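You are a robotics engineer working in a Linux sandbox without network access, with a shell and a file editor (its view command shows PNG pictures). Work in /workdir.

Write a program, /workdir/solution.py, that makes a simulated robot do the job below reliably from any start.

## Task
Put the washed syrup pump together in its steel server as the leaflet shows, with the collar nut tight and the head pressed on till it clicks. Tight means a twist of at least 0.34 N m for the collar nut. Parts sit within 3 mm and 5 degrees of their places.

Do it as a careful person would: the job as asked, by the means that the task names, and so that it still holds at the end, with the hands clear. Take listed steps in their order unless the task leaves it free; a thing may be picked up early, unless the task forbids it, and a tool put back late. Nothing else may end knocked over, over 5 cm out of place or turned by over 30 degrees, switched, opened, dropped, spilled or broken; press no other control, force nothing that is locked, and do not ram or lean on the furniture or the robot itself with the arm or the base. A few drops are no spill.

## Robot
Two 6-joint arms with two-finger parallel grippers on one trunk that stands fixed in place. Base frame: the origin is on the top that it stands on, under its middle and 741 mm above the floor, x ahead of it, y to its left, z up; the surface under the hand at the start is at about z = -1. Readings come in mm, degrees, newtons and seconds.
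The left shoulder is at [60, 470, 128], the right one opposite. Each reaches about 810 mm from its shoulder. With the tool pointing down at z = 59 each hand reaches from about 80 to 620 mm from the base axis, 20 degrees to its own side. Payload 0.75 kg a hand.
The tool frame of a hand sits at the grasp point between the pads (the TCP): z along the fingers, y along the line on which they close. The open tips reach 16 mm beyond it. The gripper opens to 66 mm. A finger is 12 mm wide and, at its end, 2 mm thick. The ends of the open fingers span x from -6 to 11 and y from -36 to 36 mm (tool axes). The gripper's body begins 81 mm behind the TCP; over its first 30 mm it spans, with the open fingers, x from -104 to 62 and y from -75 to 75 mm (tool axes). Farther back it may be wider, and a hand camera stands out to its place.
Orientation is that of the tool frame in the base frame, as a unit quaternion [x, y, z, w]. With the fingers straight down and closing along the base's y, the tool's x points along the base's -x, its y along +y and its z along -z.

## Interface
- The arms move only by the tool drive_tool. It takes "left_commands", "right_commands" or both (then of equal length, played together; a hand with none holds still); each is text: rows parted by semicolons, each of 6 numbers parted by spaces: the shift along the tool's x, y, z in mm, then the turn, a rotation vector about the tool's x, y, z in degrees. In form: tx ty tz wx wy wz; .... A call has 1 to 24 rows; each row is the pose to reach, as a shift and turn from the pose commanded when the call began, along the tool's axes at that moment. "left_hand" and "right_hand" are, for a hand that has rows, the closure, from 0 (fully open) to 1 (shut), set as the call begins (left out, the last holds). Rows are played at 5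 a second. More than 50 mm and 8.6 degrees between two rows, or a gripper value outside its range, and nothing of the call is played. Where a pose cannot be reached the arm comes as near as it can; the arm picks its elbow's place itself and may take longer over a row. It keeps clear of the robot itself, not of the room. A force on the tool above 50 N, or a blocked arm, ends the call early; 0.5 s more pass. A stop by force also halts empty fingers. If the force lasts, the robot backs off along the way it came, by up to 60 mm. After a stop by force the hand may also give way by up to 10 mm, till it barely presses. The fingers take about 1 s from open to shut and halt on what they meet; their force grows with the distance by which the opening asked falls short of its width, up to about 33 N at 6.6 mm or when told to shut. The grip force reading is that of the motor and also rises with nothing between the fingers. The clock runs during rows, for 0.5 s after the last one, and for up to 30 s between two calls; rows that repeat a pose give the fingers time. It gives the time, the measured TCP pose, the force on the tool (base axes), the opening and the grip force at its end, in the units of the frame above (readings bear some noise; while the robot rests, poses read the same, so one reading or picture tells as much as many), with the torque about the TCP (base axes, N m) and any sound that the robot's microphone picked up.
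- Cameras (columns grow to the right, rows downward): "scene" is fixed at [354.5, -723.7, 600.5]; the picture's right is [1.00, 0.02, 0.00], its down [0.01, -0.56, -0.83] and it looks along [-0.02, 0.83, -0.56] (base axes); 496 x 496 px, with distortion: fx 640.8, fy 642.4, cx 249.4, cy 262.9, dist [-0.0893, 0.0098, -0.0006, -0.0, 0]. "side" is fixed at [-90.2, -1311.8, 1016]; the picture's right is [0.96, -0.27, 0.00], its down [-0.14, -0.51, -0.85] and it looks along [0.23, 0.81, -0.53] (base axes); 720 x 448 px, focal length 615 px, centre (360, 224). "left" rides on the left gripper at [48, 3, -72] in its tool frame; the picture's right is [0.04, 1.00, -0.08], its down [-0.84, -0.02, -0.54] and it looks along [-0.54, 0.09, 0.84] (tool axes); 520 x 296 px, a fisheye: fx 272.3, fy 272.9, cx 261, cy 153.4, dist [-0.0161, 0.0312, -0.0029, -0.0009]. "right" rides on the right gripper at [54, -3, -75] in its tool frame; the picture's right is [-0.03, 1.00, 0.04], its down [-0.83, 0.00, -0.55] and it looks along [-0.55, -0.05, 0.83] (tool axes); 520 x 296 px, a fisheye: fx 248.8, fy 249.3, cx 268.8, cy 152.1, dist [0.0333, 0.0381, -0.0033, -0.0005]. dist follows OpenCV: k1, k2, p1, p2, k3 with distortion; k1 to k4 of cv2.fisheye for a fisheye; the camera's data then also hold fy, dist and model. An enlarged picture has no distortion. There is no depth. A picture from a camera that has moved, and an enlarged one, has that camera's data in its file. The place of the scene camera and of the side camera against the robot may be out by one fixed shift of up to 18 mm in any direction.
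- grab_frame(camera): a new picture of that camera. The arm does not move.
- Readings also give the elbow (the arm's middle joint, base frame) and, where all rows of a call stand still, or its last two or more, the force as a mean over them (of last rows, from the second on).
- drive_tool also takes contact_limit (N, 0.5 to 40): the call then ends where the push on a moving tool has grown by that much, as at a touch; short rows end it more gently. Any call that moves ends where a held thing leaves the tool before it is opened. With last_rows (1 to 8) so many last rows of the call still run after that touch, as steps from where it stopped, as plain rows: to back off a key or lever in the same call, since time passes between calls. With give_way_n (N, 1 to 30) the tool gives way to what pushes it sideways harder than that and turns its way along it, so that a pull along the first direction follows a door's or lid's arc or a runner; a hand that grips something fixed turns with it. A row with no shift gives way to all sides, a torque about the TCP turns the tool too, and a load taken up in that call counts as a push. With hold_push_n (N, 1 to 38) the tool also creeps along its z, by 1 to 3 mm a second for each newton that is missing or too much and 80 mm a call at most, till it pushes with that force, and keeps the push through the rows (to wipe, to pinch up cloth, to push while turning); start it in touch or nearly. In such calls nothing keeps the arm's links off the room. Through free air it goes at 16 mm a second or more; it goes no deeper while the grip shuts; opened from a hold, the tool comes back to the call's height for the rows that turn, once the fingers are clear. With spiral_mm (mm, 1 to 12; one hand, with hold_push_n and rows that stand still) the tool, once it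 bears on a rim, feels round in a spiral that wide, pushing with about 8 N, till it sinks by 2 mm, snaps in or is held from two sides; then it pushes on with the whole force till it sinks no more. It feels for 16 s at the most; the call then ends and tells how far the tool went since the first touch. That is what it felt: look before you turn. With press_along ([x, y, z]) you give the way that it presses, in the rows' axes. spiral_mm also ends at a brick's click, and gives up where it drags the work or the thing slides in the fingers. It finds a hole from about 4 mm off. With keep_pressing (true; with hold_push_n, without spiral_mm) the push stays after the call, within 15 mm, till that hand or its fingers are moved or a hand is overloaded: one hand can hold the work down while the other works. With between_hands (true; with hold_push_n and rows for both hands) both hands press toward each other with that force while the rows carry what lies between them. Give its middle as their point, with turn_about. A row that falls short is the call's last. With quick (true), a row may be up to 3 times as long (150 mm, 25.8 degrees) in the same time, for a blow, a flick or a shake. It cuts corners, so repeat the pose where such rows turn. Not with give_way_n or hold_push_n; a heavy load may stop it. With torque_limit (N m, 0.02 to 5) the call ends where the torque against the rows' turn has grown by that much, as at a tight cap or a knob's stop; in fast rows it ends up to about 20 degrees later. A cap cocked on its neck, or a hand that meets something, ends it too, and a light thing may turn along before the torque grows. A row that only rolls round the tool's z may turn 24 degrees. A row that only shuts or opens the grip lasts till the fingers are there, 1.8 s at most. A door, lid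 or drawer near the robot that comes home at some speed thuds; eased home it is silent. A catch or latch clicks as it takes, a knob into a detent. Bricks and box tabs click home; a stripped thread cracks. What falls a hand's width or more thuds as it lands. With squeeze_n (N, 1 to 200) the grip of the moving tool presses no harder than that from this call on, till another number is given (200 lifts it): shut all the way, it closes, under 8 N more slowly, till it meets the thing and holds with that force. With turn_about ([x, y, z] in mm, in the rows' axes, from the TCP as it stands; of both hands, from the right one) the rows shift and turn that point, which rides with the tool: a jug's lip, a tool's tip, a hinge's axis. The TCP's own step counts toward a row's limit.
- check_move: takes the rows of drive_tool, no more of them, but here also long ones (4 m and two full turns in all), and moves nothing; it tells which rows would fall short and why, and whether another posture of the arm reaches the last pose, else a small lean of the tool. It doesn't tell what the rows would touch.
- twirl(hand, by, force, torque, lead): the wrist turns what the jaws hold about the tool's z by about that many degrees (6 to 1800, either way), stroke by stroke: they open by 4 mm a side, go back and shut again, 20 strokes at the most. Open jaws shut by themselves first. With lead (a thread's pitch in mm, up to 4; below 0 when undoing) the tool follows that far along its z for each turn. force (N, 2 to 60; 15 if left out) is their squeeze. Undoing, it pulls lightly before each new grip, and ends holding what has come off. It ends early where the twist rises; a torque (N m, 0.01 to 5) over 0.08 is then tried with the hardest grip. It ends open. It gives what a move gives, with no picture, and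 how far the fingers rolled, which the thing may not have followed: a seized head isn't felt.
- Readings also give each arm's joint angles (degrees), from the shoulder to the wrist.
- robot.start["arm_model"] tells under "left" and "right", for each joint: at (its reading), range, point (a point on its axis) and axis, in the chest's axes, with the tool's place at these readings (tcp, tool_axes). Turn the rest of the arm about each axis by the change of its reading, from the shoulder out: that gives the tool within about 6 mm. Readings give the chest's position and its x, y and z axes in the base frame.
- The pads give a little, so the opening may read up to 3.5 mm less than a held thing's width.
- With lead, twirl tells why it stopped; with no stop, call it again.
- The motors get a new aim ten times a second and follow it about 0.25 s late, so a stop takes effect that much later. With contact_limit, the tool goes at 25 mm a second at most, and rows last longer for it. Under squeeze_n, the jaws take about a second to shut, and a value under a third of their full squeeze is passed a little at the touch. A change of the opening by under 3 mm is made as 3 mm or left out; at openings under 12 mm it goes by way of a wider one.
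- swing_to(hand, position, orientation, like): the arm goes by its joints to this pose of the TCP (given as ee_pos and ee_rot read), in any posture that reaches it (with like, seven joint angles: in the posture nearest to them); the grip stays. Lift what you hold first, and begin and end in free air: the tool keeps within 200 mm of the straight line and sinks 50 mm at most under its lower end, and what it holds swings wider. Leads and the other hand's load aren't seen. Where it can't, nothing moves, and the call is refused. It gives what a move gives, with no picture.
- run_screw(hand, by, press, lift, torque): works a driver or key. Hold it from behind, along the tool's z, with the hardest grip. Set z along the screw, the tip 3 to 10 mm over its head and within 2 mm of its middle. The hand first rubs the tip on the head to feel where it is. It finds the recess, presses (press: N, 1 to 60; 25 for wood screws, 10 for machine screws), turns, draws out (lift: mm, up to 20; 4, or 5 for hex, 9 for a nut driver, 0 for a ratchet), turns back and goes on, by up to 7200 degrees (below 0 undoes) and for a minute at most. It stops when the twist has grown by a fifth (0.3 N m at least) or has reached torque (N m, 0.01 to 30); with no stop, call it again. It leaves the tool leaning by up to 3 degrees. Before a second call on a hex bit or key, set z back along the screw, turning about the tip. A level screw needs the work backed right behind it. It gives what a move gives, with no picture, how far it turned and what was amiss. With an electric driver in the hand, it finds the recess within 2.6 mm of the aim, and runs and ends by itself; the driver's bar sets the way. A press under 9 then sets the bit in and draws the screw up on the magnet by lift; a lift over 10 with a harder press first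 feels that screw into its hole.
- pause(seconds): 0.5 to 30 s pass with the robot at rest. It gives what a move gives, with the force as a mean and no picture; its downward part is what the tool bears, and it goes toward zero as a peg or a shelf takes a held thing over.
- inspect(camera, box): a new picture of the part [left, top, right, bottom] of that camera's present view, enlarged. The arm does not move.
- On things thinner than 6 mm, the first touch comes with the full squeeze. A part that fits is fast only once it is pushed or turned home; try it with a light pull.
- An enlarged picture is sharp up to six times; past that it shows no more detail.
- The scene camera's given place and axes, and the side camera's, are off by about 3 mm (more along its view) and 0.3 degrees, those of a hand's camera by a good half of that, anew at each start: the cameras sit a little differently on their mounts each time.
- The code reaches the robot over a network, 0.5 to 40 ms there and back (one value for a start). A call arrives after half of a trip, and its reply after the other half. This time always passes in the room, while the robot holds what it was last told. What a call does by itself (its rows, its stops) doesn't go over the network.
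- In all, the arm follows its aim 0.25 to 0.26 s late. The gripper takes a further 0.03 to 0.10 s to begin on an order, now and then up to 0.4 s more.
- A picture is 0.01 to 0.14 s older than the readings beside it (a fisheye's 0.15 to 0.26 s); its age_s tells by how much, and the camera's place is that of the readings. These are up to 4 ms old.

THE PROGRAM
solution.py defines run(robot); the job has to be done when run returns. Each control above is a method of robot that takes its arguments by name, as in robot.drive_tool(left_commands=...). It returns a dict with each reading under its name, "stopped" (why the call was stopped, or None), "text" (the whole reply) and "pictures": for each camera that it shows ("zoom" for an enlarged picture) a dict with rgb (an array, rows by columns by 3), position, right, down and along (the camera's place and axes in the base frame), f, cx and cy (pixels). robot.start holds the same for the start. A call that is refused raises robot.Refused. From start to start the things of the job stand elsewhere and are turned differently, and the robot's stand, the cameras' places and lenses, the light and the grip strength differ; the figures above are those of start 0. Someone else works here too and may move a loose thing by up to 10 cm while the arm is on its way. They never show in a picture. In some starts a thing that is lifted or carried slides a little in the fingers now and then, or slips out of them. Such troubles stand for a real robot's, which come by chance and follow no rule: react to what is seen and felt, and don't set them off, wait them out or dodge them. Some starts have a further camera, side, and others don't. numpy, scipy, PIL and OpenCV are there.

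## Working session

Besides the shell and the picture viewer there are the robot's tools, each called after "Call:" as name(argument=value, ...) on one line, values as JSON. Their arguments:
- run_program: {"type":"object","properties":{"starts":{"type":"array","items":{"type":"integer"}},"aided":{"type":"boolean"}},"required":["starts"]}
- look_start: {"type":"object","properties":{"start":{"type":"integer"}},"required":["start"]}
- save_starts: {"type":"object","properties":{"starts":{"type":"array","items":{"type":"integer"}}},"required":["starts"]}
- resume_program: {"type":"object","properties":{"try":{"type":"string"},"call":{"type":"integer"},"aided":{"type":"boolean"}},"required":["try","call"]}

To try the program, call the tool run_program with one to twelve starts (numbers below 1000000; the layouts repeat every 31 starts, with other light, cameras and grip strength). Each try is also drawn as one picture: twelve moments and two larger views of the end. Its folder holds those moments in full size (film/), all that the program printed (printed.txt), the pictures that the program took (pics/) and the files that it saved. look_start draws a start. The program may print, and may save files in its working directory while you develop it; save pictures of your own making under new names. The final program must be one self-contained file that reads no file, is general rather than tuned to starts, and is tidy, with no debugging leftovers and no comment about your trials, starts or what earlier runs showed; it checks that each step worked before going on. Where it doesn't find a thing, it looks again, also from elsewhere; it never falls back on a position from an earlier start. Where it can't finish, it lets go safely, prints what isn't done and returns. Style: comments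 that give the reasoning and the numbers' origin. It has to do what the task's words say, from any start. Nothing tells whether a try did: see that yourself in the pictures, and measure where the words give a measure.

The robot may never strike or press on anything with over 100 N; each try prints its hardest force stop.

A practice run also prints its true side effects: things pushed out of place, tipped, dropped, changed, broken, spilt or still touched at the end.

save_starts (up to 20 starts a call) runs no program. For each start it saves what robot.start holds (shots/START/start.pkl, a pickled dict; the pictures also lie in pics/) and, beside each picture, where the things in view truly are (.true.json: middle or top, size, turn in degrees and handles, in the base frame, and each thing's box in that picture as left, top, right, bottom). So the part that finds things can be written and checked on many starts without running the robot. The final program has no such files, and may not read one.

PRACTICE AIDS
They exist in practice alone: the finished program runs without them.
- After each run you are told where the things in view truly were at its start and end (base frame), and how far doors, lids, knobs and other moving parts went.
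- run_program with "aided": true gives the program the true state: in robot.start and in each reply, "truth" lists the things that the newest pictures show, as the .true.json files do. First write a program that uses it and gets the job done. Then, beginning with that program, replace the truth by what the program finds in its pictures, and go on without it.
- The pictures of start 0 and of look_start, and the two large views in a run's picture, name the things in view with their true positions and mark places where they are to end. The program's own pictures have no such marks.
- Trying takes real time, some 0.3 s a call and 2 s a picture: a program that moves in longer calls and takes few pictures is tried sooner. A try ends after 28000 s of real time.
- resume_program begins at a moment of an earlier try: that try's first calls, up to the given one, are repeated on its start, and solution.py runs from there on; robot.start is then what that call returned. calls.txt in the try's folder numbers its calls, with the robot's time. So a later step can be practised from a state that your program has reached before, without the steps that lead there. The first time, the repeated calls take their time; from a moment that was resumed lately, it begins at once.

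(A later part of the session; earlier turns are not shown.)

Call:
run_program(starts=[428,429,430,433,434,435,436,437,438,439])

```text
start 428: the program ran to its end; ended at 1149 s after 808 calls; force stops 0; side effects: none; picture: runs/080_start428/film.png
truly, at the start (base frame, mm): syrup server middle [351.0, -35.0, 44.0], turned -86.0 degrees; server lid middle [268.0, 148.0, 10.0], turned -47.0 degrees; pump cylinder middle [458.0, 241.0, 45.0], turned -112.0 degrees; valve ball middle [522.0, -203.0, 1.0], turned 65.0 degrees; pump spring middle [422.0, 144.0, 17.0], turned 161.0 degrees; pump plunger middle [153.0, -37.0, 46.0], turned 154.0 degrees; portion ring middle [318.0, -264.0, 2.0], turned 74.0 degrees; valve ball middle [488.0, -180.0, 1.0], turned -172.0 degrees; collar nut middle [514.0, 158.0, 6.0], turned -114.0 degrees; pump head middle [482.0, -8.0, 10.0], turned -51.0 degrees; ball rest middle [251.0, 7.0, -1.0], turned -91.0 degrees; letter tile middle [341.0, 342.0, 2.0], turned -122.0 degrees; letter tile middle [245.0, 395.0, 2.0], turned -105.0 degrees; scrap tray middle [181.0, -332.0, 7.0], turned -50.0 degrees; letter tile middle [430.0, 436.0, 2.0], turned 29.0 degrees; leaflet middle [667.0, 20.0, 129.0], turned -91.0 degrees
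truly, at the end (base frame, mm): syrup server middle [351.0, -34.0, 44.0], turned -86.0 degrees; server lid middle [352.0, -34.0, 101.0], turned -86.0 degrees; pump cylinder middle [352.0, -34.0, 74.0], turned -140.0 degrees; pump spring middle [353.0, -36.0, 58.0], turned 146.0 degrees; pump plunger middle [352.0, -35.0, 130.0], turned 132.0 degrees; portion ring middle [352.0, -34.0, 135.0], turned 91.0 degrees; collar nut middle [352.0, -34.0, 117.0], turned -38.0 degrees; pump head middle [354.0, -59.0, 183.0], turned 4.0 degrees; letter tile middle [312.0, 495.0, 2.0], turned -106.0 degrees; letter tile middle [191.0, 538.0, 2.0], turned -44.0 degrees; letter tile middle [381.0, 521.0, 2.0], turned -71.0 degrees; letter tile middle [190.0, 454.0, 2.0], turned -23.0 degrees; letter tile middle [245.0, 395.0, 2.0], turned -105.0 degrees; letter board middle [378.0, 735.0, 4.0], turned -91.0 degrees; leaflet middle [545.0, -458.0, 129.0], turned -125.0 degrees; letter tile middle [430.0, 436.0, 2.0], turned 29.0 degrees
The nut is tight: the twist reads 0.52 N m.
Trying again: the head is not where it was.
The head has clicked on, and the pump is together.

start 429: the program ran to its end; ended at 1170 s after 818 calls; force stops 0; side effects: none; picture: runs/080_start429/film.png
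truly, at the start (base frame, mm): syrup server middle [371.0, -56.0, 41.0], turned -88.0 degrees; server lid middle [262.0, 198.0, 6.0], turned 39.0 degrees; pump cylinder middle [500.0, 53.0, 42.0], turned 136.0 degrees; valve ball middle [186.0, -199.0, -2.0], turned 72.0 degrees; pump spring middle [444.0, 170.0, 13.0], turned -47.0 degrees; pump plunger middle [388.0, -207.0, 42.0], turned -144.0 degrees; portion ring middle [491.0, -20.0, -2.0], turned -90.0 degrees; valve ball middle [152.0, -89.0, -2.0], turned 101.0 degrees; collar nut middle [324.0, -180.0, 2.0], turned -149.0 degrees; pump head middle [256.0, -116.0, 6.0], turned 146.0 degrees; ball rest middle [244.0, -7.0, -5.0], turned -78.0 degrees; scrap tray middle [260.0, -344.0, 3.0], turned -100.0 degrees; letter tile middle [260.0, 381.0, -2.0], turned -41.0 degrees; leaflet middle [671.0, -15.0, 117.0], turned -87.0 degrees; letter tile middle [192.0, 391.0, -2.0], turned -116.0 degrees; letter tile middle [399.0, 439.0, -2.0], turned 53.0 degrees
truly, at the end (base frame, mm): syrup server middle [372.0, -57.0, 41.0], turned -90.0 degrees; server lid middle [372.0, -58.0, 97.0], turned 90.0 degrees; pump cylinder middle [372.0, -58.0, 71.0], turned 124.0 degrees; valve ball middle [372.0, -58.0, 170.0], turned 60.0 degrees; pump plunger middle [372.0, -58.0, 127.0], turned -132.0 degrees; portion ring middle [372.0, -58.0, 132.0], turned -56.0 degrees; collar nut middle [372.0, -58.0, 114.0], turned 14.0 degrees; pump head middle [372.0, -34.0, 179.0], turned -179.0 degrees; letter tile middle [218.0, 538.0, -2.0], turned -100.0 degrees; letter tile middle [347.0, 516.0, -2.0], turned -125.0 degrees; letter tile middle [303.0, 476.0, -2.0], turned -126.0 degrees; letter tile middle [224.0,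 452.0, -2.0], turned -14.0 degrees; letter tile middle [399.0, 439.0, -2.0], turned 53.0 degrees; letter board middle [360.0, 745.0, 0.0], turned -90.0 degrees; letter tile middle [260.0, 381.0, -2.0], turned -41.0 degrees; letter tile middle [477.0, 548.0, -2.0], turned -101.0 degrees
The nut is tight: the twist reads 0.54 N m.
The head has clicked on, and the pump is together.

start 430: the program ran to its end; ended at 1334 s after 948 calls; force stops 0; side effects: none; picture: runs/080_start430/film.png
truly, at the start (base frame, mm): syrup server middle [348.0, 0.0, 44.0], turned -167.0 degrees; server lid middle [207.0, 212.0, 12.0], turned -32.0 degrees; pump cylinder middle [442.0, -107.0, 45.0], turned 114.0 degrees; valve ball middle [474.0, 8.0, 4.0], turned 132.0 degrees; pump spring middle [458.0, 175.0, 18.0], turned 118.0 degrees; pump plunger middle [468.0, -65.0, 46.0], turned -104.0 degrees; portion ring middle [538.0, -71.0, 5.0], turned 81.0 degrees; valve ball middle [290.0, -226.0, 4.0], turned 144.0 degrees; collar nut middle [443.0, 95.0, 9.0], turned -167.0 degrees; pump head middle [161.0, -73.0, 12.0], turned -179.0 degrees; ball rest middle [247.0, 18.0, 2.0], turned -89.0 degrees; scrap tray middle [203.0, -284.0, 9.0], turned -86.0 degrees; letter tile middle [348.0, 378.0, 5.0], turned -116.0 degrees; letter tile middle [215.0, 400.0, 5.0], turned -45.0 degrees; letter tile middle [438.0, 398.0, 5.0], turned -143.0 degrees; letter tile middle [371.0, 445.0, 5.0], turned -2.0 degrees
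truly, at the end (base frame, mm): syrup server middle [348.0, 0.0, 44.0], turned -167.0 degrees; server lid middle [348.0, 1.0, 97.0], turned -77.0 degrees; pump cylinder middle [348.0, 1.0, 73.0], turned 133.0 degrees; valve ball middle [348.0, 1.0, 36.0], turned 155.0 degrees; pump spring middle [350.0, 0.0, 57.0], turned 88.0 degrees; pump plunger middle [348.0, 0.0, 125.0], turned -106.0 degrees; portion ring middle [348.0, 1.0, 130.0], turned 100.0 degrees; valve ball middle [348.0, 0.0, 165.0], turned 135.0 degrees; collar nut middle [348.0, 1.0, 113.0], turned 14.0 degrees; pump head middle [343.0, 23.0, 175.0], turned -167.0 degrees; letter tile middle [278.0, 532.0, 5.0], turned -46.0 degrees; letter tile middle [373.0, 547.0, 5.0], turned -87.0 degrees; letter tile middle [308.0, 456.0, 5.0], turned -90.0 degrees; letter tile middle [199.0, 474.0, 5.0], turned -49.0 degrees; letter tile middle [371.0, 445.0, 5.0], turned -2.0 degrees; letter tile middle [215.0, 400.0, 5.0], turned -45.0 degrees
Trying again: the nut is not where it was.
The nut is tight: the twist reads 0.57 N m.
The head has clicked on, and the pump is together.

start 433: the program ran to its end; ended at 1193 s after 852 calls; force stops 0; side effects: none; picture: runs/080_start433/film.png
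truly, at the start (base frame, mm): syrup server middle [444.0, -181.0, 41.0], turned 100.0 degrees; server lid middle [295.0, 63.0, 8.0], turned 86.0 degrees; pump cylinder middle [381.0, -60.0, 42.0], turned -148.0 degrees; valve ball middle [325.0, -152.0, 0.0], turned -112.0 degrees; pump spring middle [451.0, 16.0, 15.0], turned -41.0 degrees; pump plunger middle [472.0, 103.0, 43.0], turned 116.0 degrees; portion ring middle [324.0, -335.0, 1.0], turned 5.0 degrees; valve ball middle [502.0, -75.0, 0.0], turned -180.0 degrees; collar nut middle [535.0, -327.0, 5.0], turned 171.0 degrees; pump head middle [197.0, -306.0, 8.0], turned -163.0 degrees; letter tile middle [374.0, 396.0, 1.0], turned -33.0 degrees; letter board middle [281.0, 593.0, 2.0], turned -61.0 degrees; scrap tray middle [239.0, -494.0, 4.0], turned -103.0 degrees; letter tile middle [278.0, 306.0, 1.0], turned -101.0 degrees; letter tile middle [460.0, 388.0, 1.0], turned -71.0 degrees; letter tile middle [151.0, 365.0, 1.0], turned -47.0 degrees
truly, at the end (base frame, mm): syrup server middle [444.0, -181.0, 41.0], turned 99.0 degrees; server lid middle [444.0, -180.0, 95.0], turned 99.0 degrees; pump cylinder middle [445.0, -180.0, 70.0], turned -163.0 degrees; pump spring middle [445.0, -179.0, 54.0], turned -67.0 degrees; pump plunger middle [445.0, -180.0, 123.0], turned 47.0 degrees; portion ring middle [445.0, -180.0, 128.0], turned -8.0 degrees; valve ball middle [445.0, -180.0, 164.0], turned 48.0 degrees; collar nut middle [444.0, -180.0, 111.0], turned 157.0 degrees; pump head middle [422.0, -184.0, 173.0], turned -80.0 degrees; letter board middle [281.0, 593.0, 2.0], turned -61.0 degrees; scrap tray middle [239.0, -494.0, 4.0], turned -103.0 degrees; letter tile middle [374.0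, 396.0, 1.0], turned -33.0 degrees; letter tile middle [151.0, 365.0, 1.0], turned -47.0 degrees; leaflet middle [608.0, -612.0, 131.0], turned -53.0 degrees; letter tile middle [460.0, 388.0, 1.0], turned -71.0 degrees; letter tile middle [278.0, 306.0, 1.0], turned -101.0 degrees
The nut is tight: the twist reads 0.53 N m.
Trying again: the ring is not where it was.
The head has clicked on, and the pump is together.

start 434: the program ran to its end; ended at 1116 s after 772 calls; force stops 0; side effects: none; picture: runs/080_start434/film.png
truly, at the start (base frame, mm): syrup server middle [210.0, -220.0, 48.0], turned 171.0 degrees; server lid middle [376.0, 213.0, 14.0], turned 129.0 degrees; pump cylinder middle [425.0, -15.0, 49.0], turned 98.0 degrees; valve ball middle [278.0, 126.0, 6.0], turned 143.0 degrees; pump spring middle [514.0, 163.0, 21.0], turned 98.0 degrees; pump plunger middle [325.0, 95.0, 50.0], turned 1.0 degrees; portion ring middle [374.0, -103.0, 6.0], turned -32.0 degrees; valve ball middle [211.0, -37.0, 6.0], turned 92.0 degrees; collar nut middle [409.0, -187.0, 10.0], turned -19.0 degrees; pump head middle [151.0, 29.0, 14.0], turned -66.0 degrees; ball rest middle [291.0, -3.0, 3.0], turned -94.0 degrees; scrap tray middle [334.0, -402.0, 9.0], turned -107.0 degrees; leaflet middle [597.0, -492.0, 123.0], turned -119.0 degrees; leaflet middle [652.0, 49.0, 123.0], turned -87.0 degrees; letter tile middle [293.0, 342.0, 6.0], turned -58.0 degrees; letter tile middle [206.0, 345.0, 6.0], turned -100.0 degrees
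truly, at the end (base frame, mm): syrup server middle [211.0, -219.0, 48.0], turned 171.0 degrees; server lid middle [211.0, -219.0, 104.0], turned 81.0 degrees; pump cylinder middle [211.0, -218.0, 78.0], turned 104.0 degrees; pump spring middle [211.0, -219.0, 61.0], turned 60.0 degrees; pump plunger middle [211.0, -219.0, 134.0], turned -7.0 degrees; portion ring middle [212.0, -218.0, 139.0], turned -22.0 degrees; collar nut middle [211.0, -219.0, 121.0], turned 118.0 degrees; pump head middle [207.0, -243.0, 185.0], turned -9.0 degrees; letter tile middle [204.0, 481.0, 6.0], turned -95.0 degrees; letter tile middle [342.0, 465.0, 6.0], turned -128.0 degrees; letter board middle [338.0, 704.0, 8.0], turned -87.0 degrees; letter tile middle [416.0, 483.0, 6.0], turned -83.0 degrees; letter tile middle [222.0, 407.0, 6.0], turned -1.0 degrees; scrap tray middle [334.0, -402.0, 9.0], turned -107.0 degrees; letter tile middle [385.0, 403.0, 6.0], turned 25.0 degrees; letter tile middle [483.0, 483.0, 6.0], turned -74.0 degrees
The nut is tight: the twist reads 0.54 N m.
The head has clicked on, and the pump is together.

start 435: the program ran to its end; ended at 1158 s after 831 calls; force stops 0; side effects: none; picture: runs/080_start435/film.png
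truly, at the start (base frame, mm): syrup server middle [380.0, 27.0, 40.0], turned -94.0 degrees; server lid middle [262.0, 212.0, 7.0], turned 71.0 degrees; pump cylinder middle [151.0, 67.0, 41.0], turned 124.0 degrees; valve ball middle [467.0, 64.0, -2.0], turned 101.0 degrees; pump spring middle [485.0, 14.0, 13.0], turned -146.0 degrees; pump plunger middle [356.0, -70.0, 42.0], turned -155.0 degrees; portion ring middle [394.0, -159.0, -1.0], turned -157.0 degrees; valve ball middle [532.0, -165.0, -2.0], turned -71.0 degrees; collar nut middle [434.0, 180.0, 3.0], turned 147.0 degrees; pump head middle [265.0, -170.0, 6.0], turned 53.0 degrees; letter tile middle [333.0, 357.0, -1.0], turned -85.0 degrees; letter tile middle [247.0, 334.0, -1.0], turned -39.0 degrees; ball rest middle [261.0, -4.0, -4.0], turned -88.0 degrees; letter tile middle [373.0, 432.0, -1.0], turned 39.0 degrees; letter tile middle [231.0, 399.0, -1.0], turned 18.0 degrees; letter tile middle [305.0, 442.0, -1.0], turned -87.0 degrees
truly, at the end (base frame, mm): syrup server middle [365.0, 41.0, 40.0], turned -95.0 degrees; server lid middle [365.0, 41.0, 95.0], turned 85.0 degrees; pump cylinder middle [364.0, 40.0, 70.0], turned 145.0 degrees; valve ball middle [364.0, 40.0, 32.0], turned 89.0 degrees; pump spring middle [364.0, 40.0, 53.0], turned 177.0 degrees; pump plunger middle [364.0, 40.0, 125.0], turned -151.0 degrees; portion ring middle [365.0, 40.0, 129.0], turned -140.0 degrees; valve ball middle [364.0, 40.0, 166.0], turned -5.0 degrees; collar nut middle [365.0, 41.0, 111.0], turned -50.0 degrees; pump head middle [388.0, 38.0, 176.0], turned 85.0 degrees; letter tile middle [250.0, 502.0, -1.0], turned -105.0 degrees; letter tile middle [330.0, 505.0, -1.0], turned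 -84.0 degrees; letter tile middle [407.0, 531.0, -1.0], turned -59.0 degrees; letter tile middle [305.0, 442.0, -1.0], turned -87.0 degrees; letter tile middle [373.0, 432.0, -1.0], turned 39.0 degrees; letter tile middle [231.0, 399.0, -1.0], turned 18.0 degrees
Trying again: stopped in row 5 (left hand): the held thing left the tool; the commanded pose is now the measured one.
The nut is tight: the twist reads 0.53 N m.
The head has clicked on, and the pump is together.

start 436: the program ran to its end; ended at 1093 s after 781 calls; force stops 0; side effects: none; picture: runs/080_start436/film.png
truly, at the start (base frame, mm): syrup server middle [459.0, -240.0, 42.0], turned 91.0 degrees; server lid middle [345.0, -117.0, 10.0], turned 26.0 degrees; pump cylinder middle [221.0, -71.0, 43.0], turned -74.0 degrees; valve ball middle [210.0, -313.0, 1.0], turned 83.0 degrees; pump spring middle [425.0, 123.0, 16.0], turned -12.0 degrees; pump plunger middle [196.0, -175.0, 44.0], turned 166.0 degrees; portion ring middle [358.0, -388.0, 2.0], turned 130.0 degrees; valve ball middle [161.0, -253.0, 1.0], turned -53.0 degrees; collar nut middle [470.0, -59.0, 6.0], turned -171.0 degrees; pump head middle [259.0, -288.0, 9.0], turned -30.0 degrees; letter tile middle [229.0, 133.0, 3.0], turned -33.0 degrees; letter tile middle [313.0, 166.0, 3.0], turned -34.0 degrees; ball rest middle [245.0, -185.0, -1.0], turned 93.0 degrees; letter tile middle [364.0, 241.0, 3.0], turned -25.0 degrees; letter tile middle [265.0, 256.0, 3.0], turned -87.0 degrees; letter tile middle [151.0, 242.0, 3.0], turned -9.0 degrees
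truly, at the end (base frame, mm): syrup server middle [459.0, -240.0, 42.0], turned 91.0 degrees; server lid middle [460.0, -241.0, 95.0], turned 1.0 degrees; pump cylinder middle [460.0, -241.0, 70.0], turned -97.0 degrees; pump spring middle [459.0, -240.0, 54.0], turned -44.0 degrees; pump plunger middle [460.0, -241.0, 123.0], turned 115.0 degrees; portion ring middle [460.0, -241.0, 128.0], turned 175.0 degrees; collar nut middle [460.0, -241.0, 111.0], turned -32.0 degrees; pump head middle [437.0, -241.0, 172.0], turned -90.0 degrees; scrap tray middle [235.0, -549.0, 7.0], turned -103.0 degrees; letter board middle [366.0, 566.0, 4.0], turned -32.0 degrees; leaflet middle [565.0, -633.0, 131.0], turned -73.0 degrees; letter tile middle [388.0, 369.0, 3.0], turned -121.0 degrees; letter tile middle [319.0, 325.0, 3.0], turned -53.0 degrees; letter tile middle [179.0, 304.0, 3.0], turned -117.0 degrees; letter tile middle [265.0, 256.0, 3.0], turned -87.0 degrees; letter tile middle [479.0, 304.0, 3.0], turned -124.0 degrees
The nut is tight: the twist reads 0.53 N m.
The head has clicked on, and the pump is together.

start 437: the program ran to its end; ended at 1147 s after 830 calls; force stops 0; side effects: none; picture: runs/080_start437/film.png
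truly, at the start (base frame, mm): syrup server middle [407.0, -51.0, 44.0], turned -80.0 degrees; server lid middle [373.0, 96.0, 10.0], turned -76.0 degrees; pump cylinder middle [353.0, -237.0, 45.0], turned -154.0 degrees; valve ball middle [539.0, -107.0, 1.0], turned 84.0 degrees; pump spring middle [445.0, 238.0, 16.0], turned 17.0 degrees; pump plunger middle [235.0, -153.0, 46.0], turned 123.0 degrees; portion ring middle [422.0, -210.0, 1.0], turned -88.0 degrees; valve ball middle [290.0, -244.0, 1.0], turned 97.0 degrees; collar nut middle [175.0, -18.0, 6.0], turned 17.0 degrees; pump head middle [115.0, -205.0, 9.0], turned -51.0 degrees; ball rest middle [290.0, -85.0, -2.0], turned 110.0 degrees; letter tile middle [322.0, 276.0, 2.0], turned -111.0 degrees; letter tile middle [210.0, 273.0, 2.0], turned -109.0 degrees; letter tile middle [424.0, 310.0, 2.0], turned 53.0 degrees; letter tile middle [373.0, 364.0, 2.0], turned -109.0 degrees; letter tile middle [498.0, 333.0, 2.0], turned -91.0 degrees
truly, at the end (base frame, mm): syrup server middle [407.0, -51.0, 44.0], turned -80.0 degrees; server lid middle [407.0, -52.0, 101.0], turned -80.0 degrees; pump cylinder middle [407.0, -51.0, 74.0], turned -144.0 degrees; valve ball middle [407.0, -52.0, 174.0], turned 46.0 degrees; pump plunger middle [407.0, -52.0, 131.0], turned 112.0 degrees; portion ring middle [406.0, -52.0, 136.0], turned -86.0 degrees; valve ball middle [407.0, -51.0, 35.0], turned 143.0 degrees; collar nut middle [407.0, -52.0, 117.0], turned 94.0 degrees; pump head middle [382.0, -57.0, 183.0], turned -79.0 degrees; scrap tray middle [302.0, -449.0, 6.0], turned -112.0 degrees; letter board middle [383.0, 674.0, 3.0], turned -103.0 degrees; letter tile middle [295.0, 424.0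, 2.0], turned -77.0 degrees; letter tile middle [410.0, 421.0, 2.0], turned -66.0 degrees; letter tile middle [209.0, 368.0, 2.0], turned -20.0 degrees; letter tile middle [373.0, 364.0, 2.0], turned -109.0 degrees; letter tile middle [486.0, 441.0, 2.0], turned -80.0 degrees
The nut is tight: the twist reads 0.53 N m.
The head has clicked on, and the pump is together.

start 438: the program ran to its end; ended at 956 s after 716 calls; force stops 0; side effects: none; picture: runs/080_start438/film.png
truly, at the start (base frame, mm): syrup server middle [467.0, 324.0, 46.0], turned -102.0 degrees; server lid middle [310.0, 309.0, 13.0], turned -94.0 degrees; pump cylinder middle [370.0, 46.0, 47.0], turned -44.0 degrees; valve ball middle [437.0, 95.0, 5.0], turned 127.0 degrees; pump spring middle [391.0, 212.0, 20.0], turned 90.0 degrees; pump plunger middle [249.0, -18.0, 48.0], turned 64.0 degrees; portion ring middle [202.0, 167.0, 6.0], turned -61.0 degrees; valve ball middle [440.0, -13.0, 5.0], turned -160.0 degrees; collar nut middle [441.0, -79.0, 10.0], turned 29.0 degrees; pump head middle [294.0, 169.0, 13.0], turned 49.0 degrees; leaflet middle [535.0, -428.0, 142.0], turned -92.0 degrees; letter tile middle [337.0, 422.0, 5.0], turned -55.0 degrees; letter tile middle [343.0, 503.0, 5.0], turned -104.0 degrees; letter tile middle [454.0, 506.0, 5.0], turned 22.0 degrees; letter tile middle [254.0, 520.0, 5.0], turned -1.0 degrees; letter tile middle [208.0, 447.0, 5.0], turned -146.0 degrees
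truly, at the end (base frame, mm): syrup server middle [473.0, 322.0, 46.0], turned -111.0 degrees; server lid middle [474.0, 321.0, 101.0], turned -111.0 degrees; pump cylinder middle [474.0, 321.0, 75.0], turned -16.0 degrees; pump spring middle [474.0, 322.0, 59.0], turned 55.0 degrees; pump plunger middle [474.0, 321.0, 129.0], turned 104.0 degrees; portion ring middle [474.0, 321.0, 134.0], turned -45.0 degrees; collar nut middle [474.0, 321.0, 117.0], turned 37.0 degrees; pump head middle [496.0, 313.0, 180.0], turned 69.0 degrees; letter tile middle [250.0, 612.0, 5.0], turned -70.0 degrees; letter tile middle [254.0, 520.0, 5.0], turned -1.0 degrees; letter tile middle [343.0, 503.0, 5.0], turned -104.0 degrees; letter tile middle [208.0, 447.0, 5.0], turned -146.0 degrees; letter tile middle [415.0, 609.0, 5.0], turned -48.0 degrees; letter tile middle [337.0, 422.0, 5.0], turned -55.0 degrees; letter tile middle [454.0, 506.0, 5.0], turned 22.0 degrees; leaflet middle [535.0, -428.0, 142.0], turned -92.0 degrees
The nut is tight: the twist reads 0.54 N m.
The head has clicked on, and the pump is together.

start 439: the program ran to its end; ended at 941 s after 679 calls; force stops 0; side effects: none; picture: runs/080_start439/film.png
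truly, at the start (base frame, mm): syrup server middle [243.0, -392.0, 40.0], turned 89.0 degrees; server lid middle [140.0, -49.0, 7.0], turned -3.0 degrees; pump cylinder middle [368.0, -25.0, 41.0], turned 155.0 degrees; valve ball middle [497.0, -202.0, -2.0], turned 160.0 degrees; pump spring middle [291.0, 33.0, 13.0], turned -4.0 degrees; pump plunger middle [406.0, -379.0, 42.0], turned -110.0 degrees; portion ring middle [136.0, -210.0, -1.0], turned -179.0 degrees; collar nut middle [389.0, -305.0, 3.0], turned 34.0 degrees; pump head middle [386.0, -482.0, 6.0], turned -145.0 degrees; letter board middle [366.0, 471.0, 1.0], turned -156.0 degrees; letter tile middle [438.0, 303.0, -1.0], turned -43.0 degrees; letter tile middle [300.0, 271.0, -1.0], turned -88.0 degrees; letter tile middle [541.0, 254.0, -1.0], turned -140.0 degrees; letter tile middle [351.0, 201.0, -1.0], turned -140.0 degrees; letter tile middle [487.0, 203.0, -1.0], turned -55.0 degrees; letter tile middle [416.0, 168.0, -1.0], turned -19.0 degrees
truly, at the end (base frame, mm): syrup server middle [243.0, -392.0, 40.0], turned 89.0 degrees; server lid middle [243.0, -392.0, 95.0], turned -91.0 degrees; pump cylinder middle [244.0, -392.0, 69.0], turned 123.0 degrees; pump spring middle [244.0, -391.0, 53.0], turned -41.0 degrees; pump plunger middle [243.0, -393.0, 124.0], turned -102.0 degrees; portion ring middle [243.0, -392.0, 129.0], turned 129.0 degrees; collar nut middle [243.0, -392.0, 111.0], turned -106.0 degrees; pump head middle [243.0, -416.0, 175.0], turned -1.0 degrees; letter board middle [366.0, 471.0, 1.0], turned -156.0 degrees; scrap tray middle [143.0, -629.0, 3.0], turned -85.0 degrees; leaflet middle [505.0, -746.0, 116.0], turned -107.0 degrees; letter tile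 middle [300.0, 271.0, -1.0], turned -88.0 degrees; letter tile middle [438.0, 303.0, -1.0], turned -43.0 degrees
Trying again: the spring is not where it was.
The nut is tight: the twist reads 0.57 N m.
The head has clicked on, and the pump is together.
```

```bash
cd /workdir && cmp solution.py final_v19.py && echo same && python3 -m py_compile solution.py && echo compiles && wc -l solution.py && ls -d runs/080* && for d in runs/080*; do echo "== $d"; tail -n 6 $d/printed.txt; done
```

```text
same
compiles
2857 solution.py
runs/080_start428
runs/080_start429
runs/080_start430
runs/080_start433
runs/080_start434
runs/080_start435
runs/080_start436
runs/080_start437
runs/080_start438
runs/080_start439
== runs/080_start428
The nut is tight: the twist reads 0.52 N m.
Trying again: the head is not where it was.
The head has clicked on, and the pump is together.
== runs/080_start429
The nut is tight: the twist reads 0.54 N m.
The head has clicked on, and the pump is together.
== runs/080_start430
Trying again: the nut is not where it was.
The nut is tight: the twist reads 0.57 N m.
The head has clicked on, and the pump is together.
== runs/080_start433
The nut is tight: the twist reads 0.53 N m.
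Trying again: the ring is not where it was.
The head has clicked on, and the pump is together.
== runs/080_start434
The nut is tight: the twist reads 0.54 N m.
The head has clicked on, and the pump is together.
== runs/080_start435
Trying again: stopped in row 5 (left hand): the held thing left the tool; the commanded pose is now the measured one.
The nut is tight: the twist reads 0.53 N m.
The head has clicked on, and the pump is together.
== runs/080_start436
The nut is tight: the twist reads 0.53 N m.
The head has clicked on, and the pump is together.
== runs/080_start437
The nut is tight: the twist reads 0.53 N m.
The head has clicked on, and the pump is together.
== runs/080_start438
The nut is tight: the twist reads 0.54 N m.
The head has clicked on, and the pump is together.
== runs/080_start439
Trying again: the spring is not where it was.
The nut is tight: the twist reads 0.57 N m.
The head has clicked on, and the pump is together.
```

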